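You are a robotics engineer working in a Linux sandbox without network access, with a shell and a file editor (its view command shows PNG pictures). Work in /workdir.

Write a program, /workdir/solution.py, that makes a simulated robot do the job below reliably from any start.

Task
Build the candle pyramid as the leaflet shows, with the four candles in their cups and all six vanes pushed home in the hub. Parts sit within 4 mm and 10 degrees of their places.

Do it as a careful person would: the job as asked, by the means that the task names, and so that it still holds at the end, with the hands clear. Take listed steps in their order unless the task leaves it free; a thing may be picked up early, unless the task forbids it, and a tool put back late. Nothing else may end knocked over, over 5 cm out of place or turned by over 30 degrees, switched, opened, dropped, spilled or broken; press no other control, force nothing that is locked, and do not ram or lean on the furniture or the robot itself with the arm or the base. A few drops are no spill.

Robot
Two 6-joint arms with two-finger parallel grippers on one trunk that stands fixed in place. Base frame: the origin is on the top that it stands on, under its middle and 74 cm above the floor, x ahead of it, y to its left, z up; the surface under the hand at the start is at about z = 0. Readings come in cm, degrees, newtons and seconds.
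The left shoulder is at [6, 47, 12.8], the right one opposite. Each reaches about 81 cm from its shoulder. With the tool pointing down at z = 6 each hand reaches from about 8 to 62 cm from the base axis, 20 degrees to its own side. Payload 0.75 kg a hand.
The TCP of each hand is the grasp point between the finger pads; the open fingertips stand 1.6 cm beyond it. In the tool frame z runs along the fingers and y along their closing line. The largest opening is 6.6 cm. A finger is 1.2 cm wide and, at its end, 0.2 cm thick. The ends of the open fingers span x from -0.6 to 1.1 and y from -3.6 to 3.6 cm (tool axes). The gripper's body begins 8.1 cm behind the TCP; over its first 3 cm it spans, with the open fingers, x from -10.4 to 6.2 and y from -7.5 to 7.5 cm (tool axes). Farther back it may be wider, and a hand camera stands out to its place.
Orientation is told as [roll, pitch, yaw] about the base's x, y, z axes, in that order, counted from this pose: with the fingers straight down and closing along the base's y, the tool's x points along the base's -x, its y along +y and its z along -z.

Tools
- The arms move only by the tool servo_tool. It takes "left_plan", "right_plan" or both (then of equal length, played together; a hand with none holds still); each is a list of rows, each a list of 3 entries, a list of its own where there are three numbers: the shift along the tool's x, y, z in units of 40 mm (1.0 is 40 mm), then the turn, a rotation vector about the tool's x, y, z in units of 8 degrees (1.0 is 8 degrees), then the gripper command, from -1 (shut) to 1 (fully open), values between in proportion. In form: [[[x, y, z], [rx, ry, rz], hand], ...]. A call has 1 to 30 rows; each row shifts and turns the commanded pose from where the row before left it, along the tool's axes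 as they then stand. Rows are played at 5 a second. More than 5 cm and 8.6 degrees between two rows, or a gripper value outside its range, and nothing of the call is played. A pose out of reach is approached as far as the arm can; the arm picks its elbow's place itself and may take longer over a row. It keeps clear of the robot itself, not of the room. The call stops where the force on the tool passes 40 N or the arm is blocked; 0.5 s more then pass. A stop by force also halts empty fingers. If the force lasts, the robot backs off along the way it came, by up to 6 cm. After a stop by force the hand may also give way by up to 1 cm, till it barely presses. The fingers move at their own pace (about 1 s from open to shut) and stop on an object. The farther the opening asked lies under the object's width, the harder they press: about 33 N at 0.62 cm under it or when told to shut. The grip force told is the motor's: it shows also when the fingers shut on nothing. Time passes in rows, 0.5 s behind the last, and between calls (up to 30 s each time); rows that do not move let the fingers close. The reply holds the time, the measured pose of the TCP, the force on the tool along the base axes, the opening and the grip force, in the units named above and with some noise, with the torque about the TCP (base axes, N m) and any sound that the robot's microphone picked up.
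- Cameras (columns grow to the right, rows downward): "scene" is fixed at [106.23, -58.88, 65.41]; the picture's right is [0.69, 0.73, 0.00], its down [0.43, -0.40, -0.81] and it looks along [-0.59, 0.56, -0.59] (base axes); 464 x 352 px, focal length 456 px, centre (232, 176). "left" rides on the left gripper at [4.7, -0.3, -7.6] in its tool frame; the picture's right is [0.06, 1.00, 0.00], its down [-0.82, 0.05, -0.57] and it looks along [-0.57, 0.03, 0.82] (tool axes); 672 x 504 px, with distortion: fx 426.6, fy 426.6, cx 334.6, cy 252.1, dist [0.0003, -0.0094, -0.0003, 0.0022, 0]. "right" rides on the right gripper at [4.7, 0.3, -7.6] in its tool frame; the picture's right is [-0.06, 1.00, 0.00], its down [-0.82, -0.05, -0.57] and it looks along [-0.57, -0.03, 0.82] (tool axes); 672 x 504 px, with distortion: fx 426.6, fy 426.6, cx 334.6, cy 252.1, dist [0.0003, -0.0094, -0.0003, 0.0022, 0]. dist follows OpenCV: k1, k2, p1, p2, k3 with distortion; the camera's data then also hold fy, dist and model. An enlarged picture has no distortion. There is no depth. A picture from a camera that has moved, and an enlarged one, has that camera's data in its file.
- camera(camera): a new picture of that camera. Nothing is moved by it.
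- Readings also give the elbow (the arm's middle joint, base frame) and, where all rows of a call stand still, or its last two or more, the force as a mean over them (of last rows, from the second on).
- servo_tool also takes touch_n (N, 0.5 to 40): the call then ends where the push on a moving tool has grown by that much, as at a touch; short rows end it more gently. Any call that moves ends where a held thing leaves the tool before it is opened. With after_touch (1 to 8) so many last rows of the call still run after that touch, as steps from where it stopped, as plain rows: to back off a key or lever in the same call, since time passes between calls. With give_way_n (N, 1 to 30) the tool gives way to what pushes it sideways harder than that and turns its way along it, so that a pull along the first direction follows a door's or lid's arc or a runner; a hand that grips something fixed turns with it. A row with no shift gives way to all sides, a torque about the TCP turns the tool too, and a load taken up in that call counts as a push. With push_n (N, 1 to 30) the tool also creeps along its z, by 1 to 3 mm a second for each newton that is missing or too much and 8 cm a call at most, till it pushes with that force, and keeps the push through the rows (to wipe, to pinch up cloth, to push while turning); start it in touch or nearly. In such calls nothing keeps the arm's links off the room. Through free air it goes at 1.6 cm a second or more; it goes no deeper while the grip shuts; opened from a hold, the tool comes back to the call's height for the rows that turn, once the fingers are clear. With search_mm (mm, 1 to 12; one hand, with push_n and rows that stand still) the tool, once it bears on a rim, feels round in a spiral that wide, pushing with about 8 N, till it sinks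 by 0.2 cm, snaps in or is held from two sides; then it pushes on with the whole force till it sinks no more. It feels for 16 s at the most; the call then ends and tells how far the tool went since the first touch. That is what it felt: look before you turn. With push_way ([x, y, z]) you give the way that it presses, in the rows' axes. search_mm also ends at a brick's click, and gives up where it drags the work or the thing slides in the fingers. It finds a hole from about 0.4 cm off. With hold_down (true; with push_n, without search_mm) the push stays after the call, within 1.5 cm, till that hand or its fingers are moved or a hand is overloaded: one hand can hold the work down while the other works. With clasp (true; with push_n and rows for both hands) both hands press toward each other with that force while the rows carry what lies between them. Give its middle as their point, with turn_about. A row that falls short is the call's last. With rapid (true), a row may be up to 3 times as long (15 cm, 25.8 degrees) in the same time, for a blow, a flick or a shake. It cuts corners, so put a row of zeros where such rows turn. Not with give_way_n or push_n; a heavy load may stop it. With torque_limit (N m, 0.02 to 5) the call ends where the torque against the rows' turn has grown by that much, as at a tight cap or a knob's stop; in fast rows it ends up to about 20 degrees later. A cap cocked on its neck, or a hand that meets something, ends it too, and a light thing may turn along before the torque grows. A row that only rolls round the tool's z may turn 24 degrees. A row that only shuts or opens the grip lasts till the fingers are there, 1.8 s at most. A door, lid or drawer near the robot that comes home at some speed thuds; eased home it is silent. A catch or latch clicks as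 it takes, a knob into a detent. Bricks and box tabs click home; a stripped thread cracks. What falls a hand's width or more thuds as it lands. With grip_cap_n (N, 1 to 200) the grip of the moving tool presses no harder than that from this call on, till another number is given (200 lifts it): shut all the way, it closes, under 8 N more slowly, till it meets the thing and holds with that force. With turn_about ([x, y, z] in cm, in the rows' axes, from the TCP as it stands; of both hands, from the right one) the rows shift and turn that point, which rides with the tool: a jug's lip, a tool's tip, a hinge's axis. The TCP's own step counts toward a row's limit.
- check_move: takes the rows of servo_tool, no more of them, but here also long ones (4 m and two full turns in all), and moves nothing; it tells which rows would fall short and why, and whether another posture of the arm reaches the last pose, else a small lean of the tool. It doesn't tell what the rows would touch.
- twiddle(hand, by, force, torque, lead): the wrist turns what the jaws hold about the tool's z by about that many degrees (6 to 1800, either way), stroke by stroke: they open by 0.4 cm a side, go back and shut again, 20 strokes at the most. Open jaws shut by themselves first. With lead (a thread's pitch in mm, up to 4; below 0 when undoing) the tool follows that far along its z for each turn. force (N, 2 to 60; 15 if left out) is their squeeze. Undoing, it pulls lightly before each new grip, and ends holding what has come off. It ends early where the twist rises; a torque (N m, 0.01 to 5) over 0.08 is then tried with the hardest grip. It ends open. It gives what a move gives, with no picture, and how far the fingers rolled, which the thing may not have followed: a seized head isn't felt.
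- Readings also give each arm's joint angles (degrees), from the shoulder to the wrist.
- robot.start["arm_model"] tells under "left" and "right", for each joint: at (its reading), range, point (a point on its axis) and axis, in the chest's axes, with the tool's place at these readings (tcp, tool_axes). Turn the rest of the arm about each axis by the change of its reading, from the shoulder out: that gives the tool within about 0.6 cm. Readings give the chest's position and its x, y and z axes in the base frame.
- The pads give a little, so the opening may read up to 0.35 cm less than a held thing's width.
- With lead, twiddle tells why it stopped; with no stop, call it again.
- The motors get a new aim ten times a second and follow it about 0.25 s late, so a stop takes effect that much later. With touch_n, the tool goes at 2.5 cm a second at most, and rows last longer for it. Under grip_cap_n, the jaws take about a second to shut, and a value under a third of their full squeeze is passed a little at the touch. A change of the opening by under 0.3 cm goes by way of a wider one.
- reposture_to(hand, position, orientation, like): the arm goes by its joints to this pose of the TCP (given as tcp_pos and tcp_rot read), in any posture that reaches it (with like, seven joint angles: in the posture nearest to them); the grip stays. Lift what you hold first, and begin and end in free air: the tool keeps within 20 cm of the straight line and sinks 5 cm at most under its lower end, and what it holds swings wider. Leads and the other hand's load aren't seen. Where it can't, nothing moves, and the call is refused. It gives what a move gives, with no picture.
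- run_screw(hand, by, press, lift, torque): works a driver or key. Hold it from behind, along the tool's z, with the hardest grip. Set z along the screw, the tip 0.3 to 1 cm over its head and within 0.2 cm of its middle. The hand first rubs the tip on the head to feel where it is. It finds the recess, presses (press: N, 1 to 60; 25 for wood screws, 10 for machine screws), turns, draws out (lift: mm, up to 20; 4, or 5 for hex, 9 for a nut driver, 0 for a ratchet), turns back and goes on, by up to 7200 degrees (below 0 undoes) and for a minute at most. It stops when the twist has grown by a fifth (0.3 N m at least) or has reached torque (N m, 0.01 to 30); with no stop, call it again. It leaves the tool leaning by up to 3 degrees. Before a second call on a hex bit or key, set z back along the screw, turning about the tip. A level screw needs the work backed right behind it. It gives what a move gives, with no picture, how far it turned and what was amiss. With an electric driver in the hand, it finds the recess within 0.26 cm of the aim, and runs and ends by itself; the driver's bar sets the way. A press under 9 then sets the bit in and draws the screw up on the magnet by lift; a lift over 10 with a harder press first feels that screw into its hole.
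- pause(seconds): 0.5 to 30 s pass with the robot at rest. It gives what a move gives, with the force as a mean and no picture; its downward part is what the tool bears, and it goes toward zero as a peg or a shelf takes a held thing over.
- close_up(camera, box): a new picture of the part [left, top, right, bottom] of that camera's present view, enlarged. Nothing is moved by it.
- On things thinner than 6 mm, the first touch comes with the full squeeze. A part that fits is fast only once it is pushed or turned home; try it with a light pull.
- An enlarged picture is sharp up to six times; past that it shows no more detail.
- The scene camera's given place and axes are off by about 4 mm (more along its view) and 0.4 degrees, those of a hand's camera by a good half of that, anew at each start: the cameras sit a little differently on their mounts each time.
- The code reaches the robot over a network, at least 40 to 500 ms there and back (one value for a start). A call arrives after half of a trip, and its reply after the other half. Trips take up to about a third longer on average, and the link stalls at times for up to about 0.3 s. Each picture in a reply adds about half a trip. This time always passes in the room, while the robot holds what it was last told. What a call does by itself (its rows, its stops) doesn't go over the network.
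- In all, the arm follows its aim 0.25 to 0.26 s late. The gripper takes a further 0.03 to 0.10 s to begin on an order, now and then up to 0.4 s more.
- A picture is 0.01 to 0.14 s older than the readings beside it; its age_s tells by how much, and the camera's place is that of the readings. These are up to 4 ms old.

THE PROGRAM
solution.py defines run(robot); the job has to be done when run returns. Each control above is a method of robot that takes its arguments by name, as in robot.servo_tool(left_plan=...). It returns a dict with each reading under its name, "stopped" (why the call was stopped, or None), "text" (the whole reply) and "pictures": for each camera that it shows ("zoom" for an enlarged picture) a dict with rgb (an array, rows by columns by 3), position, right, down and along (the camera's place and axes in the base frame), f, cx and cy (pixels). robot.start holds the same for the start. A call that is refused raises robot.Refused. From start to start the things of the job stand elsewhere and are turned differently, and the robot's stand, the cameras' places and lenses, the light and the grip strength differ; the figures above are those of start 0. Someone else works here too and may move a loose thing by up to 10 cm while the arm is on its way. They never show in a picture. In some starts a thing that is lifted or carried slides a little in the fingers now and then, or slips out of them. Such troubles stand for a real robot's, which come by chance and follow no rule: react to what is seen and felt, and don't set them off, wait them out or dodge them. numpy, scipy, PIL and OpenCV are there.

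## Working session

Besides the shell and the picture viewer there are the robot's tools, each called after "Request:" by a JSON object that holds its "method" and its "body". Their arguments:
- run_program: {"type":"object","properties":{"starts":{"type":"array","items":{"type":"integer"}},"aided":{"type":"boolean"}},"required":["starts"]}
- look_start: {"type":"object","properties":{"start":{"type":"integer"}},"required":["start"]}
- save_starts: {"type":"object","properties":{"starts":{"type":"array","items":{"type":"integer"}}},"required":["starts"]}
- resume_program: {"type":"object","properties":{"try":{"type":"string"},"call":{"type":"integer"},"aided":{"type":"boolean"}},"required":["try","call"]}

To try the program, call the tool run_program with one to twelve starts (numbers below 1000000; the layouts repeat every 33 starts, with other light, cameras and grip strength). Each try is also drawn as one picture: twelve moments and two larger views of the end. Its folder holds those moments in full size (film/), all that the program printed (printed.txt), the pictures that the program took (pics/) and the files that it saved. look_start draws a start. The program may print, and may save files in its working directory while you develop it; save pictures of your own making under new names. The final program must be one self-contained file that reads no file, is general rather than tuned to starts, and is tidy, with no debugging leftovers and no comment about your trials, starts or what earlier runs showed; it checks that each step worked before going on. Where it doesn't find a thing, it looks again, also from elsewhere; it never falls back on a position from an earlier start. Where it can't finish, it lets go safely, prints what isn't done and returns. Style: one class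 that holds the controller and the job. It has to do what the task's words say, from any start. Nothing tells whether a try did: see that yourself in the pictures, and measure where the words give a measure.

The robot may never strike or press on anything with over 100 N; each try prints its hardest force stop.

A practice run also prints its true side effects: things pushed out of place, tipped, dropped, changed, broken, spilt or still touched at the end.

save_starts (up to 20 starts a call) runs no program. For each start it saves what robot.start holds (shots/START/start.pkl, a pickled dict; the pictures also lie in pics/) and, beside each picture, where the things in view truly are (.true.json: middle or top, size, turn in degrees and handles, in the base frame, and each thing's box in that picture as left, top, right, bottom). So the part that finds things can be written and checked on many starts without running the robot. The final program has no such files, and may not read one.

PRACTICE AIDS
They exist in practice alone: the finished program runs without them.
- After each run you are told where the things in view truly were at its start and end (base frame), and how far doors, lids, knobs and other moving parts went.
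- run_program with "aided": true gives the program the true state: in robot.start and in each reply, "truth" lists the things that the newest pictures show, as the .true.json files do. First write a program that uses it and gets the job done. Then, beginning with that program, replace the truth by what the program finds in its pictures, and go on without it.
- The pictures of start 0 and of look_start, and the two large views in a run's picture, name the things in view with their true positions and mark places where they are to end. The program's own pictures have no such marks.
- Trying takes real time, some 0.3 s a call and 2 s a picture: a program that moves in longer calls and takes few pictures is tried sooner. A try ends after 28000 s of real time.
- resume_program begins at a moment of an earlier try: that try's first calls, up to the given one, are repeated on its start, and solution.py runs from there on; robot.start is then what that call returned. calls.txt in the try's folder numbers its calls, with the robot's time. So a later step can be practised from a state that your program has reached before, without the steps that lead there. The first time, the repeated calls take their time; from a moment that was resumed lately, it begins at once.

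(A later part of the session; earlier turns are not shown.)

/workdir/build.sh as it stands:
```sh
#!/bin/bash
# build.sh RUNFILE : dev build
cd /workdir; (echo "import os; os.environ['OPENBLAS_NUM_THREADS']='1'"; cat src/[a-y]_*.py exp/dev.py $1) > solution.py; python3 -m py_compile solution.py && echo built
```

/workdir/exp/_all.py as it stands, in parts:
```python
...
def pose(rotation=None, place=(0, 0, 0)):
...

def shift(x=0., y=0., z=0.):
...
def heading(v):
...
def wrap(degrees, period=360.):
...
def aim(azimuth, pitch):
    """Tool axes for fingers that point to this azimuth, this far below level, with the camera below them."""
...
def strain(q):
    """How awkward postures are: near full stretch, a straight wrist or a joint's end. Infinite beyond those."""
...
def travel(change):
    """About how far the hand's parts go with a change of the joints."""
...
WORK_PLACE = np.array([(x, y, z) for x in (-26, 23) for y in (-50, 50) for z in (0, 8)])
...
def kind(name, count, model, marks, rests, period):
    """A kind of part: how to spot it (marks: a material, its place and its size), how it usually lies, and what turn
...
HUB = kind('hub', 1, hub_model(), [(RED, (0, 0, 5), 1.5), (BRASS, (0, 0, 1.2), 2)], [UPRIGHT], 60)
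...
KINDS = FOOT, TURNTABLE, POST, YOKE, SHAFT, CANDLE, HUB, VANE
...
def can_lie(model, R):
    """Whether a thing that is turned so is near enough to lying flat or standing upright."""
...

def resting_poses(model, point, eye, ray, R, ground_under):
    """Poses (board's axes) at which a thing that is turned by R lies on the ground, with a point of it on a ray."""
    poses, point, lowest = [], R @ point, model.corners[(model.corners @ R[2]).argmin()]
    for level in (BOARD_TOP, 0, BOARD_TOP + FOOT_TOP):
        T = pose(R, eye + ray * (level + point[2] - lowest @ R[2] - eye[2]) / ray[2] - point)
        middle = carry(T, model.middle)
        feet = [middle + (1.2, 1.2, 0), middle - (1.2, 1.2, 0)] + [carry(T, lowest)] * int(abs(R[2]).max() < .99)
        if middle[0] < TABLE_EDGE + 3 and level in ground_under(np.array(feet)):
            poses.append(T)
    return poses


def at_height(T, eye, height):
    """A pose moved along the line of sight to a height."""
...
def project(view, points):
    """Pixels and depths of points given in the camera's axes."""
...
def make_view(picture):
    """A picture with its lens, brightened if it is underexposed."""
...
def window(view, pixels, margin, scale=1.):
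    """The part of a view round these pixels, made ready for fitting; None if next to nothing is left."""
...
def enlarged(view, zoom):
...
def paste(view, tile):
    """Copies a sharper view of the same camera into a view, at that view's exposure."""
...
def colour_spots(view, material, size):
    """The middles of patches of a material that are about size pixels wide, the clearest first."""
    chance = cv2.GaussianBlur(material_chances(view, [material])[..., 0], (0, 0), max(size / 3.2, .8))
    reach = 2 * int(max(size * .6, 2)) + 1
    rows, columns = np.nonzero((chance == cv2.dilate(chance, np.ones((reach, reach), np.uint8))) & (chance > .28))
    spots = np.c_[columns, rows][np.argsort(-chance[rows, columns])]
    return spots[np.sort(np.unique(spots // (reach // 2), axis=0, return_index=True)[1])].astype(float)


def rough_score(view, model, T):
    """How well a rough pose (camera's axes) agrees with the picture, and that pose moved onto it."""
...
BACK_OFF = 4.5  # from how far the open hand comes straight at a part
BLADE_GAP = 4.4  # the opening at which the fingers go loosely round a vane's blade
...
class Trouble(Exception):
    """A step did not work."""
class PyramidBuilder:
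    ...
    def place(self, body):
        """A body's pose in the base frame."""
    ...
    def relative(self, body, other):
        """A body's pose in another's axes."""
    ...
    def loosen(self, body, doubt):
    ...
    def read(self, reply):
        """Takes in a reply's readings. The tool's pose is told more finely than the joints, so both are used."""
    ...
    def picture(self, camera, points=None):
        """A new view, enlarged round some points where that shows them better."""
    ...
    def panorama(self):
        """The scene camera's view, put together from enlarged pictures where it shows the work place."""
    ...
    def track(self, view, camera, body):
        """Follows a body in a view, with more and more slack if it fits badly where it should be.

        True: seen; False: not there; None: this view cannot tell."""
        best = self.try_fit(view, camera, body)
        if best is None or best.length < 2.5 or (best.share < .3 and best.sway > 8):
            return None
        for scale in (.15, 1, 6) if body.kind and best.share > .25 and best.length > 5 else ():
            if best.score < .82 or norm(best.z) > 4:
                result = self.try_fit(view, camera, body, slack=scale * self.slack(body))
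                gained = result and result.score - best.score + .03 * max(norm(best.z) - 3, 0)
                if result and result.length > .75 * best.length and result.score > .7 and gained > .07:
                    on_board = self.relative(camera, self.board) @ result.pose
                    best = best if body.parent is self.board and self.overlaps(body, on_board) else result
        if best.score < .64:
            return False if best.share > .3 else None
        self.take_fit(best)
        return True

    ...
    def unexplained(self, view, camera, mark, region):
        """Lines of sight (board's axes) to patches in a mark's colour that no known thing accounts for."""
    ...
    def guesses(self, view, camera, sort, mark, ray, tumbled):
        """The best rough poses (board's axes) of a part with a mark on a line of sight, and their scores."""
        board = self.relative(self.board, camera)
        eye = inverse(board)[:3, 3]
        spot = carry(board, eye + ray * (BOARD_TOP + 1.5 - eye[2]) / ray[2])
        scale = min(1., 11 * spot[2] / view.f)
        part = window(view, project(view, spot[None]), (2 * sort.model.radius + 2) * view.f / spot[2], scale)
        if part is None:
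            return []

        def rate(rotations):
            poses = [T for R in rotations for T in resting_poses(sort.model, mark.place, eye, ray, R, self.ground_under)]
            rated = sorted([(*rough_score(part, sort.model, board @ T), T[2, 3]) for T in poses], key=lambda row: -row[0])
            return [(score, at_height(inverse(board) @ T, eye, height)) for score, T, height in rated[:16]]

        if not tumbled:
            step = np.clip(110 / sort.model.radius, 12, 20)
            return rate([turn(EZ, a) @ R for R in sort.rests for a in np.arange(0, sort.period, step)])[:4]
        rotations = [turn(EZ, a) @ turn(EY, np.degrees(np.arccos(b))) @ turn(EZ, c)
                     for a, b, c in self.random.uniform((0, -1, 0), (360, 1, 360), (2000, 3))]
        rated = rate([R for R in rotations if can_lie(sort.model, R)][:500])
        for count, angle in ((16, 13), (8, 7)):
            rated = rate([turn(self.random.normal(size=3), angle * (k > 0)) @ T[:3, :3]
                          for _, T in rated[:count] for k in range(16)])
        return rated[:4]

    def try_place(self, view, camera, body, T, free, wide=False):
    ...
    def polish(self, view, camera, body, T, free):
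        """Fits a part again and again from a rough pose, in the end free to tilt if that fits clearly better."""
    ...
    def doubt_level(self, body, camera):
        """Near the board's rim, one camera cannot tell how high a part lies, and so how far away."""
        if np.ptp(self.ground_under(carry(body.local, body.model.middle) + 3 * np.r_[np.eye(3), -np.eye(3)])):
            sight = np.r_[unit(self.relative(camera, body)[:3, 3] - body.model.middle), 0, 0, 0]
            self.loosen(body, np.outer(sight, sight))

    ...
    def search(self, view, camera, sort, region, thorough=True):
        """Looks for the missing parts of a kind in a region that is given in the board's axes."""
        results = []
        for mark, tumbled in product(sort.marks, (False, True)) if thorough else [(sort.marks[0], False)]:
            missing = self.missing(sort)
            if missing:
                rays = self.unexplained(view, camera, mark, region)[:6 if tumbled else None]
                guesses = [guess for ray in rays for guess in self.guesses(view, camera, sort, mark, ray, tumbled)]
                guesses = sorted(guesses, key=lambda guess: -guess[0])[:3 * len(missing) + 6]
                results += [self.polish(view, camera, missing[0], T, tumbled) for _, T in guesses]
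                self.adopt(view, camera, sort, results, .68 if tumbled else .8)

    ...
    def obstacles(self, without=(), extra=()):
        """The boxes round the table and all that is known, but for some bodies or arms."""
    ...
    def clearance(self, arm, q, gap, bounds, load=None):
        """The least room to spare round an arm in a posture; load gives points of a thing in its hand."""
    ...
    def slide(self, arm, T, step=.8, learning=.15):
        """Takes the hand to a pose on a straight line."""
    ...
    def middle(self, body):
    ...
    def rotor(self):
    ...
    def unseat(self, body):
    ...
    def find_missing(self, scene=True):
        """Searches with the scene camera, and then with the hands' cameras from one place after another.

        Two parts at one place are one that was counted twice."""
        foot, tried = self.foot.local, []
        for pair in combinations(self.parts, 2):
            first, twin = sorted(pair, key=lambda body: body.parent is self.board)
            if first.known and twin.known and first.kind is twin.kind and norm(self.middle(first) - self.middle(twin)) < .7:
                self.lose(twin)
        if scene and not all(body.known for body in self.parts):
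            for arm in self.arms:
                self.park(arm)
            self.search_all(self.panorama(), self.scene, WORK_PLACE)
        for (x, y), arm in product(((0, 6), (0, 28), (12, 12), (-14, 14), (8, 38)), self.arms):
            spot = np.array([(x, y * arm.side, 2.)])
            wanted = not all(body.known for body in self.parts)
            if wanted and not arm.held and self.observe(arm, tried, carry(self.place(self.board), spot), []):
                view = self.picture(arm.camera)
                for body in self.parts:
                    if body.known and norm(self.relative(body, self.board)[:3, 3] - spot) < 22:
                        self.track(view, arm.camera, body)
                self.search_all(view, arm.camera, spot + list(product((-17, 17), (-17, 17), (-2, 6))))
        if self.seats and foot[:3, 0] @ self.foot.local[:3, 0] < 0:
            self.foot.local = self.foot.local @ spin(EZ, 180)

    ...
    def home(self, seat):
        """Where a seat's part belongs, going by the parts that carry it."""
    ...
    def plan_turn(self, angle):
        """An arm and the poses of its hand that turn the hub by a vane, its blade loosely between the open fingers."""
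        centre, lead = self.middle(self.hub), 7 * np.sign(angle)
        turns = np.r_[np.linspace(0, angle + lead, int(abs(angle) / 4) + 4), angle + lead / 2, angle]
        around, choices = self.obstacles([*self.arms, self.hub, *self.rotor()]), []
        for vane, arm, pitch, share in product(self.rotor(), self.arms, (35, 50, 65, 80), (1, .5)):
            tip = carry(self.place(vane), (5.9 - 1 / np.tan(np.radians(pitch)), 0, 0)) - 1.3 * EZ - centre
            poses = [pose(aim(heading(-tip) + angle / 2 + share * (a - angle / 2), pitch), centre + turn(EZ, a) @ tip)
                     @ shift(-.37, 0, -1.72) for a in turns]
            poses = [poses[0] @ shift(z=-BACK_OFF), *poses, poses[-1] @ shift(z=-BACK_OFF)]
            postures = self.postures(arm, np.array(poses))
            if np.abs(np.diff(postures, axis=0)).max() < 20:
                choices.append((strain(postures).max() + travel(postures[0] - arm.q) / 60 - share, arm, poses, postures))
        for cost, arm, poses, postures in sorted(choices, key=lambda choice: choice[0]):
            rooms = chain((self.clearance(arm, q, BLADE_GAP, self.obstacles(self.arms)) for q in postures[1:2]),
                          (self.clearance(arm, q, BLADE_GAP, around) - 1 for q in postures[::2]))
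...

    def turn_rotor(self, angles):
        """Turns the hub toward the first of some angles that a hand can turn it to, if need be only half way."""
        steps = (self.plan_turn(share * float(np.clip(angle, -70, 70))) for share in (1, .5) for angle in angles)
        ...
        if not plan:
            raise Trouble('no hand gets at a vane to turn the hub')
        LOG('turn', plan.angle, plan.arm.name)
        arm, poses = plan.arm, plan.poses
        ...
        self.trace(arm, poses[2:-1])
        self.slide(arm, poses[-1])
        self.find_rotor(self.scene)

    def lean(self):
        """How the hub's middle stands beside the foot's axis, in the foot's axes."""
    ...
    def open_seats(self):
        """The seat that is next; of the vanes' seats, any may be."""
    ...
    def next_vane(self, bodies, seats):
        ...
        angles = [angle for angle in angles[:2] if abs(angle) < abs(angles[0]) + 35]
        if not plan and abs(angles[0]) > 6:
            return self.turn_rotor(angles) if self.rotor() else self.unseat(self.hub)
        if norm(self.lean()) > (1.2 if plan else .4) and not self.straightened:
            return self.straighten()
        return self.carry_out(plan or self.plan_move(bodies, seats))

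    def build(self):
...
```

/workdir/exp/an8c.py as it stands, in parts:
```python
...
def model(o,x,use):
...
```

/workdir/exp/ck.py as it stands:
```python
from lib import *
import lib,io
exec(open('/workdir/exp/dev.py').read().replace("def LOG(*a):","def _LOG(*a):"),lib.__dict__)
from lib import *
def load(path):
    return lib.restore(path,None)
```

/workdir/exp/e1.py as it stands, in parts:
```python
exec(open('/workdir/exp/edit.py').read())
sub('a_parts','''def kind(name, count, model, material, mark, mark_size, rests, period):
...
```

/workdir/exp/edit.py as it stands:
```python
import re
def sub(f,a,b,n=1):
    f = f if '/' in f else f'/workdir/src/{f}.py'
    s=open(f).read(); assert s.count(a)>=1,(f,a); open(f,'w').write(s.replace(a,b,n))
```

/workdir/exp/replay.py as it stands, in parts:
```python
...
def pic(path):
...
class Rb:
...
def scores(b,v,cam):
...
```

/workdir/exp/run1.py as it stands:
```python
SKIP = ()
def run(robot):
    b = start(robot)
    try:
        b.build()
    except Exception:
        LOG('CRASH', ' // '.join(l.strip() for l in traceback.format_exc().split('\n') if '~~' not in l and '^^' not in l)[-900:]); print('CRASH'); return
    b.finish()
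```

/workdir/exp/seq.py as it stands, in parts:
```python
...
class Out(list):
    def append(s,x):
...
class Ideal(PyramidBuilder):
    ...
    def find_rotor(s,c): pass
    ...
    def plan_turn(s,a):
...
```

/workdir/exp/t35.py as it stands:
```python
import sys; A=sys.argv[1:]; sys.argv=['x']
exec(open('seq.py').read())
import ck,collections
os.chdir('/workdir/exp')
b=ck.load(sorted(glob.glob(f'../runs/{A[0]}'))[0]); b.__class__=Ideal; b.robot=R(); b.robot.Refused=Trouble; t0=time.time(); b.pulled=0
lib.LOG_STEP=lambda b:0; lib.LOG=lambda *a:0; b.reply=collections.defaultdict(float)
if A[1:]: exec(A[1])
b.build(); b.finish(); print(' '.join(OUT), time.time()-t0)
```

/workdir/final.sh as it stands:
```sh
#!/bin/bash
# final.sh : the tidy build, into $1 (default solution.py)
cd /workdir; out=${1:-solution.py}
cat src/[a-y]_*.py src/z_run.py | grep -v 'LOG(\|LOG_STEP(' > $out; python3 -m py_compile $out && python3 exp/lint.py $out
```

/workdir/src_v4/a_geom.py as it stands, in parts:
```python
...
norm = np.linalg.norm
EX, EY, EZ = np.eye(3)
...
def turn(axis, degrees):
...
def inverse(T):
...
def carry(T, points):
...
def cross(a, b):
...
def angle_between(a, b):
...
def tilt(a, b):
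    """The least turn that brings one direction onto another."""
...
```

```bash
cd /workdir/exp; grep -n "^def tilt" -A6 ../src/a_geom.py; cat > e2.py <<'E'
exec(open('/workdir/exp/edit.py').read())
sub('a_parts','''def resting_poses(''','''def stable_turns(model):
    """The ways in which a thing may come to rest on level ground: its middle lies lower than if it were tipped."""
    z, angles = np.linspace(-.9995, .9995, 2000), np.arange(2000) * np.pi * (3 - np.sqrt(5))
    ups = np.c_[np.sqrt(1 - z * z) * np.cos(angles), np.sqrt(1 - z * z) * np.sin(angles), z]
    heights = ((model.middle - model.corners) @ ups.T).max(0)
    return [tilt(up, EZ) for up, height in zip(ups, heights) if height <= heights[ups @ up > .95].min()]


def resting_poses(''')
sub('e_look','''        rated = rate([R for R in rotations if can_lie(sort.model, R)][:500])
        for count, angle in ((16, 13), (8, 7)):
            rated = rate([turn(self.random.normal(size=3), angle * (k > 0)) @ T[:3, :3]
                          for _, T in rated[:count] for k in range(16)])
        return rated[:4]
''','''        rated = rate([R for R in rotations if can_lie(sort.model, R)][:500])
        for count, angle in ((16, 13), (8, 7)):
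            rated = rate([turn(self.random.normal(size=3), angle * (k > 0)) @ T[:3, :3]
                          for _, T in rated[:count] for k in range(16)])
        return rated[:4]
''')
E
python3 e2.py
cat > t42.py <<'E'
from replay import *
import time,lib
lib.LOG=lambda *a:0
def scene(D,b):
    names=[os.path.basename(f)[:-4] for f in sorted(glob.glob(D+'/pics/*.png'))]
    i=[k for k,n in enumerate(names) if 'scene' in n and not n.startswith('000')][0]
    b.robot=Rb(D,int(names[i].split('_')[0]));v=enlarged(b.picture(b.scene),3)
    while 'zoom' in names[i+1]:
        i+=1;paste(v,make_view(pic(D+'/pics/'+names[i])))
    return v
def case(run):
    D='/workdir/runs/'+run;b=load(sorted(glob.glob(D+'/ck_*'))[0])
    for p in b.parts: p.kind=next(k for k in KINDS if k.name==p.kind.name)
    return b,scene(D,b)
RUNS='035_start134 031_start35 031_start41 033_start47 034_start68 034_start74 035_start80'.split()
if __name__=='__main__':
 for run in RUNS:
  b,v=case(run);hub=b.hub
  T0=hub.local.copy() if hub.known else pickle.load(open('/tmp/hubT.pkl','rb'));hub.known=False
  board=b.relative(b.board,b.scene);eye=inverse(board)[:3,3];c0=carry(T0,HUB.model.middle)
  for m in HUB.marks:
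    rays=b.unexplained(v,b.scene,m,WORK_PLACE)
    offs=[norm(np.cross(r,carry(T0,m.place)-eye)) for r in rays]
    if not offs or min(offs)>1.5: print(run,m.material,'no ray');continue
    k=int(np.argmin(offs));ray=rays[k]
    spot=board[:3,:3]@(eye+ray*(2.5-eye[2])/ray[2])+board[:3,3]
    part=window(v,project(v,spot[None]),(2*HUB.model.radius+2)*v.f/spot[2],min(1,11*spot[2]/v.f))
    poses=[T for R in stable_turns(HUB.model) for a in range(0,360,15) for T in resting_poses(HUB.model,m.place,eye,ray,turn(EZ,a)@R,b.ground_under)]
    rated=sorted([(*rough_score(part,HUB.model,board@T),T[2,3]) for T in poses],key=lambda r:-r[0])
    G=[(s,at_height(inverse(board)@T,eye,h)) for s,T,h in rated]
    rank=next((i for i,(s,T) in enumerate(G) if angle_between(T[:3,2],T0[:3,2])<20),None)
    t=time.time()
    print(run,m.material,'ray',k,round(offs[k],1),'n',len(G),'rank',rank,'stable',[round(r.score,2) for s,T in G[:4] for r in [b.polish(v,b.scene,hub,T,True)] if r],round(time.time()-t,1),
          'random',[round(r.score,2) for s,T in b.guesses(v,b.scene,HUB,m,ray,True) for r in [b.polish(v,b.scene,hub,T,True)] if r])
E
python3 t42.py
```

```text
95:def tilt(a, b):
96-    """The least turn that brings one direction onto another."""
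97-    return turn(unit(cross(a, b)), angle_between(a, b))
98-
99-
100-def heading(v):
101-    return float(np.degrees(np.arctan2(v[1], v[0])))
035_start134 1 no ray
035_start134 2 no ray
031_start35 1 ray 0 0.5 n 360 rank 0 stable [0.86, 0.86, 0.89, 0.89] 0.9 random [0.84, 0.88, 0.85, 0.85]
031_start35 2 ray 0 0.7 n 622 rank 0 stable [0.86, 0.86, 0.86, 0.89] 1.0 random [0.86, 0.85, 0.86, 0.85]
031_start41 1 ray 0 0.1 n 360 rank 17 stable [0.5, 0.5, 0.5, 0.5] 1.1 random [0.88, 0.88, 0.89, 0.87]
031_start41 2 ray 0 0.1 n 531 rank 19 stable [0.4, 0.87, 0.48, 0.46] 0.8 random [0.89, 0.89, 0.9, 0.87]
033_start47 1 ray 0 0.3 n 360 rank 0 stable [0.88, 0.89, 0.88, 0.9] 1.1 random [0.9, 0.88, 0.87, 0.9]
033_start47 2 ray 0 0.1 n 638 rank 0 stable [0.88, 0.9, 0.89, 0.89] 1.0 random [0.91, 0.88, 0.87, 0.88]
034_start68 1 ray 0 0.1 n 364 rank 0 stable [0.87, 0.87, 0.86, 0.87] 0.7 random [0.87, 0.88, 0.87, 0.86]
034_start68 2 ray 0 0.4 n 654 rank 0 stable [0.87, 0.87, 0.86, 0.87] 0.9 random [0.85, 0.86, 0.88, 0.88]
034_start74 1 ray 0 0.1 n 360 rank 6 stable [0.83, 0.84, 0.84, 0.86] 0.8 random [0.85, 0.87, 0.81, 0.88]
034_start74 2 ray 0 0.4 n 520 rank 38 stable [0.45, 0.41, 0.46, 0.8] 0.5 random [0.85, 0.84, 0.85, 0.82]
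035_start80 1 ray 0 0.4 n 360 rank 0 stable [0.87, 0.87, 0.88, 0.9] 1.1 random [0.88, 0.88, 0.87, 0.88]
035_start80 2 ray 0 0.1 n 634 rank 0 stable [0.88, 0.88, 0.89, 0.91] 0.8 random [0.89, 0.51, 0.51, 0.88]
```

```bash
cd /workdir/exp; cat > e3.py <<'E'
exec(open('/workdir/exp/edit.py').read())
sub('c_fit','(chance > .28))','(chance > .18))')
sub('e_look','''        """The best rough poses (board's axes) of a part with a mark on a line of sight, and their scores."""''','''        """The best rough poses (board's axes) of a part with a mark on a line of sight, and their scores.

        A tumbled part has come to rest on level ground, or else it leans on something in any way."""''')
sub('e_look','''        return rated[:4]

    def try_place''','''        return rated[:3] + rate([turn(EZ, a) @ R for R in stable_turns(sort.model) for a in range(0, 360, 15)])[:2]

    def try_place''')
sub('e_look','''                guesses = [guess for ray in rays for guess in self.guesses(view, camera, sort, mark, ray, tumbled)]
                guesses = sorted(guesses, key=lambda guess: -guess[0])[:3 * len(missing) + 6]
''','''                guesses = [guess for ray in rays for guess in self.guesses(view, camera, sort, mark, ray, tumbled)]
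                guesses = sorted(guesses, key=lambda guess: -guess[0])[:None if tumbled else 3 * len(missing) + 6]
''')
E
python3 e3.py
cat > t43.py <<'E'
from t42 import *
D='/workdir/runs/035_start134'
for k in range(2):
  b,v=case('035_start134');b.random=np.random.default_rng(k)
  t=time.time();b.search(v,b.scene,HUB,WORK_PLACE);print(b.hub.known,b.middle(b.hub),angle_between(b.place(b.hub)[:3,2],EZ),time.time()-t)
for ck,first in (('ck_0528_9',546),('ck_0578_9',597)):
  b=load(D+f'/{ck}.pkl')
  b.robot=Rb(D,first)
  v=b.panorama()
  eye=b.relative(b.scene,b.board)[:3,3]
  for m in HUB.marks:
    rays=b.unexplained(v,b.scene,m,WORK_PLACE)
    print(m.material,[tuple(carry(b.place(b.board),eye+r*(2.5-eye[2])/r[2])[:2].round().tolist()) for r in rays][:6])
  t=time.time();b.search(v,b.scene,HUB,WORK_PLACE);print(b.hub.known,b.middle(b.hub),angle_between(b.place(b.hub)[:3,2],EZ),time.time()-t)
E
python3 t43.py
```

```text
True [ 39.03 -27.68   3.35] 60.388832201053 8.201629400253296
True [ 39.03 -27.7    3.34] 60.35530525416222 6.3729212284088135
1 [(55.0, 15.0), (34.0, -31.0)]
2 [(40.0, -27.0), (75.0, 44.0), (75.0, 22.0), (75.0, 35.0), (75.0, 38.0), (75.0, 16.0)]
True [ 39.07 -27.66   3.39] 59.25604631658134 6.794483423233032
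1 [(55.0, 15.0)]
2 [(40.0, -27.0), (75.0, 45.0), (75.0, 22.0), (75.0, 38.0), (75.0, 35.0), (75.0, 2.0)]
True [ 39.06 -27.62   3.44] 60.43434659635524 27.18564796447754
```

```bash
cd /workdir/exp; cat > e4.py <<'E'
exec(open('/workdir/exp/edit.py').read())
sub('e_look','self.loosen(body, np.outer(sight, sight))','self.loosen(body, 2 * np.outer(sight, sight))')
sub('h_find','''product(((0, 6), (0, 28), (12, 12), (-14, 14), (8, 38)), self.arms):
            spot = np.array([(x, y * arm.side, 2.)])
''','''product(((0, 6), (0, 28), (-17, 32), (12, 12), (-14, 12), (8, 38)), self.arms):
            spot = np.array([(x, y * arm.side, 2.)]) + self.random.uniform(-3, 3, 3) * (1, 1, 0)
''')
E
python3 e4.py; grep -v '  look' ../runs/035_start102/log.txt | grep -v "home_in\|doubt\|STEP\|TRUTH" | awk -F'[][ ]' '$2>=480 && $2<=760' | cut -c1-170; ls ../runs/035_start102/ck_*| tail -14
```

```text
[480 719s] seen [0.55 0.04]
[484 721s] in [-0.08  0.16] [6.1, 2.0, 6.1]
[489 726s] MISFIT tu0.0 po0.1 po0.1 yo0.0 sh0.2 ca0.2 ca0.2 ca0.2 ca0.4
[489 726s] plan vane left 1.36 direct
[489 726s] plan hub right 0.74 direct
[492 739s] moved [-0.    0.06 -0.04] [-0.19  0.07  0.07]
[497 747s] gripped hub 1.48 1.55 33.4 0
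[511 775s] peck hub 2.4 [1.78 0.04] [9.8, 6.1, 3.2]
[514 775s] seen [1.83 0.03]
[518 779s] in [-0.01  0.09] [8.7, 6.4, 3.7]
[523 784s] MISFIT tu0.0 po0.1 po0.1 yo0.0 sh0.0 ca0.2 ca0.3 ca0.2 ca0.4 hu0.0
[523 784s] plan vane left 1.44 direct
[526 793s] moved [0.   0.01 0.02] [-0.11  0.05 -0.12]
[529 798s] gripped vane 1.28 1.4 32.7 0
[546 822s] peck vane 1.3 [0.72 0.07] [-7.3, 10.7, -3.4]
[549 822s] seen [1.34 0.25]
[559 833s] peck vane 1.3 [0.76 0.05] [-7.1, 9.3, -3.4]
[562 833s] seen [1.   0.05]
[566 835s] in [0.04 0.05] [-8.2, 10.7, -4.0]
[571 839s] MISFIT hu0.0 va0.4
[571 839s] plan vane left 1.78 direct
[571 839s] turn -59.37 left
[577 855s] rotor [0.43] 86.4
[577 855s] plan vane left 1.87 direct
[580 864s] moved [0.01 0.   0.01] [-0.23  0.02 -0.12]
[585 871s] gripped vane 1.29 1.4 32.8 0
[596 886s] peck vane 1.3 [0.76 0.1 ] [-7.2, 10.8, -3.9]
[599 886s] seen [1.35 0.23]
[607 893s] peck vane 1.3 [0.8  0.06] [-6.9, 10.2, -2.9]
[610 893s] seen [0.69 0.05]
[614 896s] in [0.03 0.05] [-8.1, 10.5, -4.1]
[619 900s] MISFIT hu0.0 va0.5
[619 900s] plan vane left 2.45 direct
[619 900s] turn -68.5 left
[625 917s] rotor [0.63] 27.09
[625 917s] plan vane left 2.52 direct
[629 929s] moved [ 0.03 -0.02  0.  ] [-0.4   0.09  0.03]
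[634 936s] gripped vane 1.27 1.4 32.8 0
[648 955s] peck vane 1.3 [0.82 0.16] [-6.2, 10.1, -3.3]
[651 955s] seen [1.33 0.18]
[661 966s] peck vane 1.3 [0.7  0.14] [-7.1, 10.3, -3.1]
[664 966s] seen [1.25 0.08]
[674 978s] peck vane 1.3 [0.69 0.05] [-7.2, 9.6, -3.6]
[677 978s] seen [0.61 0.06]
[681 980s] in [0.11 0.07] [-7.1, 10.6, -3.9]
[686 985s] MISFIT hu0.1 va0.4
[686 985s] plan vane left 3.6 direct
[686 985s] turn -69.4 left
[692 1001s] rotor [0.94] -31.75
[692 1001s] plan vane left 3.61 direct
[692 1001s] TROUBLE no hand gets at a vane to turn the hub
[695 1017s] rotor [0.91] -31.53
[705 1017s] plan vane left 3.97 direct
[705 1017s] TROUBLE no hand gets at a vane to turn the hub
[706 1017s] rotor [0.93] -31.41
[716 1017s] plan vane left 3.97 direct
[716 1017s] TROUBLE no hand gets at a vane to turn the hub
[717 1017s] rotor [0.96] -31.55
[727 1017s] plan vane left 4.0 direct
[727 1017s] TROUBLE no hand gets at a vane to turn the hub
[728 1017s] rotor [0.95] -31.4
[738 1017s] plan vane left 4.02 direct
[738 1017s] TROUBLE no hand gets at a vane to turn the hub
[739 1017s] rotor [0.89] -31.3
[749 1017s] plan vane left 4.09 direct
[749 1017s] TROUBLE no hand gets at a vane to turn the hub
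[750 1017s] rotor [0.88] -31.37
[760 1017s] plan vane left 4.12 direct
[760 1017s] TROUBLE no hand gets at a vane to turn the hub
../runs/035_start102/ck_0523_10.pkl
../runs/035_start102/ck_0571_11.pkl
../runs/035_start102/ck_0577_11.pkl
../runs/035_start102/ck_0619_12.pkl
../runs/035_start102/ck_0625_12.pkl
../runs/035_start102/ck_0686_13.pkl
../runs/035_start102/ck_0692_13.pkl
../runs/035_start102/ck_0705_13.pkl
../runs/035_start102/ck_0716_13.pkl
../runs/035_start102/ck_0727_13.pkl
../runs/035_start102/ck_0738_13.pkl
../runs/035_start102/ck_0749_13.pkl
../runs/035_start102/ck_0760_13.pkl
../runs/035_start102/ck_0771_13.pkl
```

```bash
cd /workdir/exp; grep -n "BLADE_GAP" ../src/*.py | head -3; cat > t44.py <<'E'
from ck import *
b=self=load('../runs/035_start102/ck_0692_13.pkl')
print('foot',b.place(b.foot)[:3,3],heading(b.place(b.foot)[:3,0]),'stand',b.stand.local[:3,3],'vane heading',[heading(b.place(v)[:3,0]) for v in b.rotor()],'wished',b.wished,'open',[heading(b.home(s)[:3,0]) for s in b.open_seats()],b.lean())
print([(b.middle(v),b.place(v)[:3,2]) for v in b.rotor()],b.middle(b.hub))
angles = sorted((wrap(self.wished - heading(self.home(seat)[:3, 0])) for seat in b.open_seats()), key=abs);print(angles)
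for angle in (angles[0],):
  centre, gap, lead = self.middle(self.hub), BLADE_GAP, 7 * np.sign(angle)
  turns = np.r_[np.linspace(0, angle + lead, int(abs(angle) / 4) + 4), angle + lead / 2, angle]
  around, choices = self.obstacles([*self.arms, self.hub, *self.rotor()]), []
  for vane, arm, pitch, share in product(self.rotor(), self.arms, (20,35, 50, 65, 80), (1, .5,0)):
    tip = carry(self.place(vane), (5.9 - 1 / np.tan(np.radians(pitch)), 0, 0)) - 1.3 * EZ - centre
    poses = [pose(aim(heading(-tip) + angle / 2 + share * (a - angle / 2), pitch), centre + turn(EZ, a) @ tip)@ shift(-.37, 0, -1.72) for a in turns]
    poses = [poses[0] @ shift(z=-BACK_OFF), *poses, poses[-1] @ shift(z=-BACK_OFF)]
    postures = self.postures(arm, np.array(poses))
    if np.isfinite(postures).all() and share==1:
        print(round(heading(tip)),arm.name,pitch,share,'jump',np.abs(np.diff(postures, axis=0)).max().round(0),'strain',strain(postures).max().round(1),'q0',postures[1].round(0),'room',round(self.clearance(arm, postures[1], gap, self.obstacles(self.arms)),2),round(min(self.clearance(arm, q, gap, around) - 1 for q in postures[::2]),2))
E
python3 t44.py
```

```text
../src/d_state.py:7:BLADE_GAP = 4.4  # the opening at which the fingers go loosely round a vane's blade
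../src/i_hand.py:234:            rooms = chain((self.clearance(arm, q, BLADE_GAP, self.obstacles(self.arms)) for q in postures[1:2]),
../src/i_hand.py:235:                          (self.clearance(arm, q, BLADE_GAP, around) - 1 for q in postures[::2]))
foot [ 45.   -13.72   1.43] 7.738933355275923 stand [31.73  3.01  0.08] vane heading [26.984160658102113, 87.71900477033532, -32.04455808847304] wished 137.7576226467121 open [147.74590908725503, -151.53884570698176, -91.1433109772088] [ 0.64 -0.  ]
[(array([ 51.01, -10.84,  20.85]), array([ 0.26, -0.46,  0.85])), (array([45.84, -7.59, 21.2 ]), array([ 0.55, -0.05,  0.83])), (array([ 50.78, -16.88,  20.94]), array([-0.24, -0.38,  0.89]))] [ 45.59 -13.66  20.57]
[-9.988286440542936, -70.70353164630615, -131.09906637607912]
```

```bash
cd /workdir/exp; cat ../src/a_kin.py; sed -i 's/if np.isfinite(postures).all() and share==1:/if share==1 and pitch in (20,50,80): print(round(heading(tip)),arm.name,pitch,postures[1],arm.shoulder)\n    if 0:/' t44.py; python3 t44.py
```

```text
# ---------------------------------------------------------------- the arm's joints

UPPER_ARM, ELBOW_OFFSET, FOREARM, HAND_LENGTH = 30., 5.955, 30., 19.97
JOINT_LOW = np.array([-130, -70, 23, -140, 12, -168.])
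JOINT_HIGH = np.array([130, 66, 150, 140, 120, 168.])
JOINT_COMFORT = np.array([10, 8, 25, 20, 22, 12.])
FRICTION = np.array([.13, .63, .42, .15, .17, .2])  # how far a moving joint trails its command
SAG = np.array([0, .5, .48, 0, .15, 0])
JOINT_AXES = (2, 1, 1, 2, 1, 2)
JOINT_OFFSETS = np.array([(0, 0, 0), (0, 0, 0), (ELBOW_OFFSET, 0, UPPER_ARM), (0, 0, FOREARM), (0, 0, 0), (0, 0, 0)])


def joint_frames(shoulder, q):
    """The frames after each of the six joints and the tool's, for one posture or a stack of them."""
    q = np.radians(q)
    frames, T = [], shift(*shoulder)
    for k, (axis, offset) in enumerate(zip(JOINT_AXES, JOINT_OFFSETS)):
        a, b = (axis + 1) % 3, (axis + 2) % 3
        step = np.tile(shift(*offset), q.shape[:-1] + (1, 1))
        step[..., a, a] = step[..., b, b] = np.cos(q[..., k])
        step[..., b, a] = np.sin(q[..., k])
        step[..., a, b] = -step[..., b, a]
        T = T @ step
        frames.append(T)
    return frames + [T @ shift(z=HAND_LENGTH)]


def tool_pose(shoulder, q):
    return joint_frames(shoulder, q)[-1]


def joint_twists(frames):
    """The tool's twist for one radian of each joint, as columns."""
    axes = np.array([T[:3, axis] for T, axis in zip(frames, JOINT_AXES)])
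    return np.concatenate([cross(np.array([T[:3, 3] for T in frames[:6]]), axes), axes], 1).T


def joint_angles(shoulder, T):
    """The joints for one tool pose or a stack of them, elbow up and wrist bent down; NaN out of reach."""
    x, y, z = np.moveaxis(T[..., :3, 3] - HAND_LENGTH * T[..., :3, 2] - shoulder, -1, 0)
    upper, reach = np.hypot(UPPER_ARM, ELBOW_OFFSET), np.sqrt(x * x + y * y + z * z)
    reach = np.where((reach > 12) & (reach < upper + FOREARM), reach, np.nan)
    lean = np.arctan2(ELBOW_OFFSET, UPPER_ARM)
    waist = np.arctan2(y, x)
    lift = np.arctan2(np.hypot(x, y), z) - lean - np.arccos((reach ** 2 + upper ** 2 - FOREARM ** 2) / (2 * upper * reach))
    elbow = lean + np.arccos((reach ** 2 - upper ** 2 - FOREARM ** 2) / (2 * upper * FOREARM))
    c1, s1, c2, s2 = (f(angle)[..., None] for angle in (waist, lift + elbow) for f in (np.cos, np.sin))
    ahead, side = c1 * T[..., 0, :3] + s1 * T[..., 1, :3], c1 * T[..., 1, :3] - s1 * T[..., 0, :3]
    under, along = c2 * ahead - s2 * T[..., 2, :3], s2 * ahead + c2 * T[..., 2, :3]
    roll, twist = np.arctan2(side[..., 2], under[..., 2]), np.arctan2(along[..., 1], -along[..., 0])
    return np.degrees(np.stack([waist, lift, elbow, roll, np.arccos(np.clip(along[..., 2], -1, 1)), twist], -1))


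def strain(q):
    """How awkward postures are: near full stretch, a straight wrist or a joint's end. Infinite beyond those."""
    room = np.minimum(q - JOINT_LOW, JOINT_HIGH - q)
    cost = (np.maximum(1 - room / JOINT_COMFORT, 0) ** 2).sum(-1) * 3 + (q[..., 3] / 90) ** 2 + (q[..., 5] / 250) ** 2
    return np.where((room > 0).all(-1), cost, np.inf)


def lag(q, way):
    """How far joints that have moved this way rest from their commands: below for weight, behind for friction."""
    lever = np.sin(np.radians(q[1] + 11)) * np.eye(6)[1]
    return SAG + .88 * lever - way * (FRICTION + .3 * lever)


def travel(change):
    """About how far the hand's parts go with a change of the joints."""
    return norm(np.radians(change) * (60, 60, 45, 16, 22, 12))


def read_pose(reply, hand):
    roll, pitch, yaw = reply[hand + '_tcp_rot']
    return pose(turn(EZ, yaw) @ turn(EY, pitch) @ turn(EX, roll) @ np.diag([-1., 1, -1]), reply[hand + '_tcp_pos'])


def told_turn(T):
    """Roll, pitch and yaw as the readings tell them."""
    R = T[:3, :3] @ np.diag([-1., 1, -1])
    return [heading((R[2, 2], R[2, 1])), float(np.degrees(-np.arcsin(R[2, 0]))), heading(R[:, 0])]


def read_joints(reply, hand):
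    """The six joint angles, the left arm's counted the same way round as the right arm's."""
    mirror = -1 if hand == 'left' else 1
    return np.array(reply[hand + '_joint angles'], float)[[0, 1, 3, 4, 5, 6]] * [mirror, 1, 1, mirror, 1, mirror]
foot [ 45.   -13.72   1.43] 7.738933355275923 stand [31.73  3.01  0.08] vane heading [26.984160658102113, 87.71900477033532, -32.04455808847304] wished 137.7576226467121 open [147.74590908725503, -151.53884570698176, -91.1433109772088] [ 0.64 -0.  ]
[(array([ 51.01, -10.84,  20.85]), array([ 0.26, -0.46,  0.85])), (array([45.84, -7.59, 21.2 ]), array([ 0.55, -0.05,  0.83])), (array([ 50.78, -16.88,  20.94]), array([-0.24, -0.38,  0.89]))] [ 45.59 -13.66  20.57]
[-9.988286440542936, -70.70353164630615, -131.09906637607912]
28 left 20 [-37.42    nan    nan    nan    nan    nan] [ 5.98 46.99 12.79]
27 left 50 [-40.62    nan    nan    nan    nan    nan] [ 5.98 46.99 12.79]
27 left 80 [-47.53    nan    nan    nan    nan    nan] [ 5.98 46.99 12.79]
28 right 20 [34.64   nan   nan   nan   nan   nan] [  5.98 -47.01  12.79]
27 right 50 [35.1  nan  nan  nan  nan  nan] [  5.98 -47.01  12.79]
27 right 80 [36.4  nan  nan  nan  nan  nan] [  5.98 -47.01  12.79]
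88 left 20 [-40.09  38.78  60.52 -73.04  51.63  86.03] [ 5.98 46.99 12.79]
88 left 50 [-43.92    nan    nan    nan    nan    nan] [ 5.98 46.99 12.79]
88 left 80 [-50.48    nan    nan    nan    nan    nan] [ 5.98 46.99 12.79]
88 right 20 [54.49   nan   nan   nan   nan   nan] [  5.98 -47.01  12.79]
88 right 50 [52.36   nan   nan   nan   nan   nan] [  5.98 -47.01  12.79]
88 right 80 [47.22   nan   nan   nan   nan   nan] [  5.98 -47.01  12.79]
-32 left 20 [-50.09    nan    nan    nan    nan    nan] [ 5.98 46.99 12.79]
-32 left 50 [-51.06    nan    nan    nan    nan    nan] [ 5.98 46.99 12.79]
-32 left 80 [-53.28    nan    nan    nan    nan    nan] [ 5.98 46.99 12.79]
-32 right 20 [16.17   nan   nan   nan   nan   nan] [  5.98 -47.01  12.79]
-32 right 50 [19.41   nan   nan   nan   nan   nan] [  5.98 -47.01  12.79]
-32 right 80 [27.1  nan  nan  nan  nan  nan] [  5.98 -47.01  12.79]
```

```bash
cd /workdir/exp; cat > e5.py <<'E'
exec(open('/workdir/exp/edit.py').read())
sub('i_hand','''        """An arm and the poses of its hand that turn the hub by a vane, its blade loosely between the open fingers."""''','''        """An arm and the poses of its hand that turn the hub by a vane, its blade loosely between the open fingers.

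        These point along the vane toward the hub, or from over the hub outward."""''')
sub('i_hand','''        for vane, arm, pitch, share in product(self.rotor(), self.arms, (35, 50, 65, 80), (1, .5)):
            tip = carry(self.place(vane), (5.9 - 1 / np.tan(np.radians(pitch)), 0, 0)) - 1.3 * EZ - centre
            poses = [pose(aim(heading(-tip) + angle / 2 + share * (a - angle / 2), pitch), centre + turn(EZ, a) @ tip)
                     @ shift(-.37, 0, -1.72) for a in turns]
''','''        slopes = [(-1, pitch) for pitch in (25, 35, 50, 65, 80)] + [(1, pitch) for pitch in (50, 65, 80)]
        for vane, arm, (outward, pitch), share in product(self.rotor(), self.arms, slopes, (1, .5)):
            tip = carry(self.place(vane), (5.9 + outward / np.tan(np.radians(pitch)), 0, 0)) - 1.3 * EZ - centre
            azimuths = heading(outward * tip) + angle / 2 + share * (turns - angle / 2)
            poses = [pose(aim(azimuth, pitch), centre + turn(EZ, a) @ tip) @ shift(-.37, 0, -1.72)
                     for a, azimuth in zip(turns, azimuths)]
''')
sub('i_hand','''                choices.append((strain(postures).max() + travel(postures[0] - arm.q) / 60 - share, arm, poses, postures))''','''                cost = strain(postures).max() + travel(postures[0] - arm.q) / 60 - share + (outward > 0 or pitch < 30)
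                choices.append((cost, arm, poses, postures))''')
sub('i_hand','for q in postures[1:2]),','for q in postures[:2]),')
sub('i_hand','''        """Turns the hub toward the first of some angles that a hand can turn it to, if need be only half way."""''','''        """Turns the hub toward the first of some angles that it can, if need be only half way. False if it cannot."""''')
sub('i_hand','''            raise Trouble('no hand gets at a vane to turn the hub')
''','''            return False
''')
sub('i_hand','''        self.slide(arm, poses[-1])
        self.find_rotor(self.scene)
''','''        self.slide(arm, poses[-1])
        self.find_rotor(self.scene)
        return True
''')
sub('j_job','''        if not plan and abs(angles[0]) > 6:
            return self.turn_rotor(angles) if self.rotor() else self.unseat(self.hub)
''','''        if not plan and abs(angles[0]) > 6:
            if not self.rotor():
                return self.unseat(self.hub)
            if self.turn_rotor(angles):
                return
''')
E
python3 e5.py; cat seq.py; cat > t44.py <<'E'
from ck import *
b=self=load('../runs/035_start102/ck_0692_13.pkl')
for a in (-10,-35,-70,10,35,60):
    p=b.plan_turn(a)
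    print(a,p and (p.arm.name,p.poses[1][:3,2],p.poses[1][:3,3],b.postures(p.arm,p.poses[1]).round(), [round(b.clearance(p.arm,b.postures(p.arm,T),BLADE_GAP,b.obstacles(b.arms)),2) for T in p.poses[:2]]))
E
python3 t44.py
```

```text
# offline sequence test of the planner with ideal execution
from reach import *
import lib,resource
class Out(list):
    def append(s,x):
        list.append(s,x)
        if os.environ.get('V'): print(x,round(time.time()-t0),flush=True)
OUT=Out()
lib.LOG=lambda *a:None
class Ideal(PyramidBuilder):
    def park(s,arm,insist=True): s.set_joints(arm,s.postures(arm,pose(aim(-20*arm.side,80),(28,36*arm.side,30))))
    def go(s,arm,goal,insist=True):
        t=time.time();p=s.route(arm,goal)
        if not p: OUT.append('NOROUTE')
        elif time.time()-t>4: OUT.append(f'(route{time.time()-t:.0f}s)')
        s.set_joints(arm,goal)
    def trace(s,arm,poses,learning=0):
        q=s.postures(arm,poses[-1])
        if not np.isfinite(q).all(): OUT.append('NOSLIDE');return
        s.set_joints(arm,q)
    def set_fingers(s,arm,opening,force=0): arm.opening=opening;arm.gap=opening or s.width-.1
    def look(s,c,bodies,points=None): return [True]*len(bodies)
    def watch(s,*a,**k): pass
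    def review(s,*a): pass
    def census(s): OUT.append('TROUBLE:'+str(s.last_trouble))
    def find_rotor(s,c): pass
    def enter(s,arm,seat,stage): s.slide(arm,s.hand_at(arm,seat,stage[0]))
    def let_go(s,arm,parent):
        b=arm.held;super().let_go(arm,parent)
        if b.seat: b.local=b.seat.local
        else: b.local=shift(z=.25)@b.local
    def take(s,p):
        b=p.start.body;s.width=b.kind.grips.widths[p.grip];p.arm.gap=b.kind.grips.gaps[p.grip]
        x=f'{b.name[:2]}{p.arm.name[0].upper()}{p.cost:.0f}'+('' if p.goal.seats else '>')
        if p.goal.seats and b.kind in (POST,TURNTABLE) and p.goal.costs[p.last]>.1: x+='*'
        x+=(f'k{p.start.skews[p.first]}' if p.start.skews[p.first] else '')+'h'*int(b.kind.grips.hooks[p.grip])+('!' if not p.goal.seats and p.goal.costs[p.last]>.1 else '')
        OUT.append(x);return super().take(p)
    def check(s,*a,**k): return True
    def drag(s,b,T,f): OUT.append(f'foot{heading((inverse(b.local)@T)[:3,0]):+.0f}');OUT.append(f'{T[0,3]-b.local[0,3]:.1f}');s.width=2.2;return super().drag(b,T,f)
    def plan_turn(s,a):
        r=super().plan_turn(a);OUT.append(f'{a:+.0f}'+('' if r else 'x'));return r
for i in map(int,sys.argv[1:]):
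    b=setup(i);b.__class__=Ideal;t0=time.time();OUT.clear()
    V=[p for p in b.of_kind(VANE) if p.known]
    for p in b.missing(VANE):
        xs=np.array([v.local[:2,3] for v in b.of_kind(VANE) if v.known]);far=[v for v in V if v.local[0,3]>xs[:,0].min()+5] 
        c=[shift(y=d)@v.local for v in far for d in (6.2,-6.2)]+[shift(14,6.2)@v.local for v in V]
        b.put(p,b.board,next(T for T in c if not b.overlaps(p,T)),PLAY)
    b.robot.Refused=Trouble
    if os.environ.get('FOOT'): x,y,a=eval(os.environ['FOOT']);b.foot.local=inverse(b.board.local)@shift(x,y,1.4)@spin(EZ,a)
    for a in b.arms: b.park(a)
    b.plan_seats();b.build()
    print(i,' '.join(OUT),f'{time.time()-t0:.0f}s {resource.getrusage(0).ru_maxrss>>10}MB','' if not b.open_seats() else 'UNDONE',flush=True)
-10 ('right', array([ 0.38,  0.19, -0.91]), array([53.49, -9.58, 21.18]), array([39., 37., 41., -3., 79., 12.]), [np.float64(1.85), np.float64(0.88)])
-35 ('right', array([ 0.38,  0.19, -0.91]), array([53.49, -9.58, 21.18]), array([39., 37., 41., -3., 79., 12.]), [np.float64(1.85), np.float64(0.88)])
-70 ('right', array([ 0.22,  0.6 , -0.77]), array([45.7 , -4.82, 21.59]), array([ 39.,  21.,  72.,  26.,  55., -39.]), [np.float64(2.04), np.float64(0.47)])
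10 ('left', array([-0.03, -0.82, -0.57]), array([45.94, -5.11, 21.24]), array([-41.,  40.,  48., -49.,  60.,  64.]), [np.float64(1.06), np.float64(0.87)])
35 ('left', array([-0.03, -0.82, -0.57]), array([45.94, -5.11, 21.24]), array([-41.,  40.,  48., -49.,  60.,  64.]), [np.float64(1.06), np.float64(0.87)])
60 ('left', array([-0.03, -0.82, -0.57]), array([45.94, -5.11, 21.24]), array([-41.,  40.,  48., -49.,  60.,  64.]), [np.float64(1.06), np.float64(0.87)])
```

```bash
cd /workdir/exp; (timeout 500 python3 t35.py '035_start102/ck_0692*' 2>&1 | tail -3) & (timeout 500 python3 off1.py 100 101 2>&1 | tail -4); wait; ls ../runs | grep 009_ | tr '\n' ' '
```

```text
Not done: setting the frame upright. Last trouble: the fingers did not get a good hold of the hub.
-10 foot-0 -0.6 TROUBLE:the fingers did not get a good hold of the hub vaL0> vaR1 foot-0 -0.6 TROUBLE:the fingers did not get a good hold of the hub vaL0> vaL2 vaL0> -61 foot+0 -0.6 TROUBLE:the fingers did not get a good hold of the hub vaL5 foot+0 -0.6 TROUBLE:the fingers did not get a good hold of the hub foot+0 -0.6 TROUBLE:the fingers did not get a good hold of the hub foot+0 -0.6 TROUBLE:the fingers did not get a good hold of the hub 30.24753189086914
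100 14.9s fo1.0 tu1.1/t0:0 po1.2 po1.1 yo1.1/t90:90 sh1.1 ca1.2 ca1.1 ca1.2 ca1.1 hu1.1/t0:0 va5.7 va0.8 va0.9 va0.8 va0.9 n5 va0.9
101 18.7s fo0.1 tu0.3/t0:0 po0.3 po0.3 yo0.2/t0:0 sh0.5 ca0.3 ca0.2 ca0.3 ca0.2 hu0.3/t60:60 va0.1 va6.1 va0.2 va0.0 va0.0 n5 va0.1
009_start100 009_start101 009_start104 009_start107 009_start113 009_start123 009_start125 009_start129 
```

```bash
cd /workdir; for b in 031 032 033 034 035; do echo -n "$b: "; for d in runs/${b}_start*; do s=${d##*start}; echo -n "$s($((s%33))$(grep -q 'is built' $d/printed.txt || echo X)) "; done; echo; done; ./build.sh exp/run1.py; ./final.sh /tmp/final.py
```

```text
031: 34(1) 35(2) 41(8) 53(20X) 59(26X) 60(27X) 61(28X) 71(5) 90(24) 96(30X) 
032: 37(4) 39(6) 42(9) 44(11) 45(12) 46(13) 48(15X) 49(16) 50(17) 60(27X) 61(28X) 96(30) 
033: 47(14X) 51(18) 55(22) 56(23) 58(25) 62(29) 64(31) 65(32) 81(15) 86(20X) 92(26) 94(28X) 
034: 119(20X) 127(28X) 162(30X) 66(0X) 67(1X) 68(2X) 69(3X) 73(7X) 74(8X) 76(10X) 85(19X) 87(21X) 
035: 102(3X) 114(15) 118(19) 134(2X) 137(5) 156(24) 160(28) 75(9) 78(12) 80(14) 93(27) 98(32) 
built
unused globals ['run']
unused methods Record []
unused methods Trouble []
unused methods PyramidBuilder []
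unused fields []
2611 lines; long: []
```

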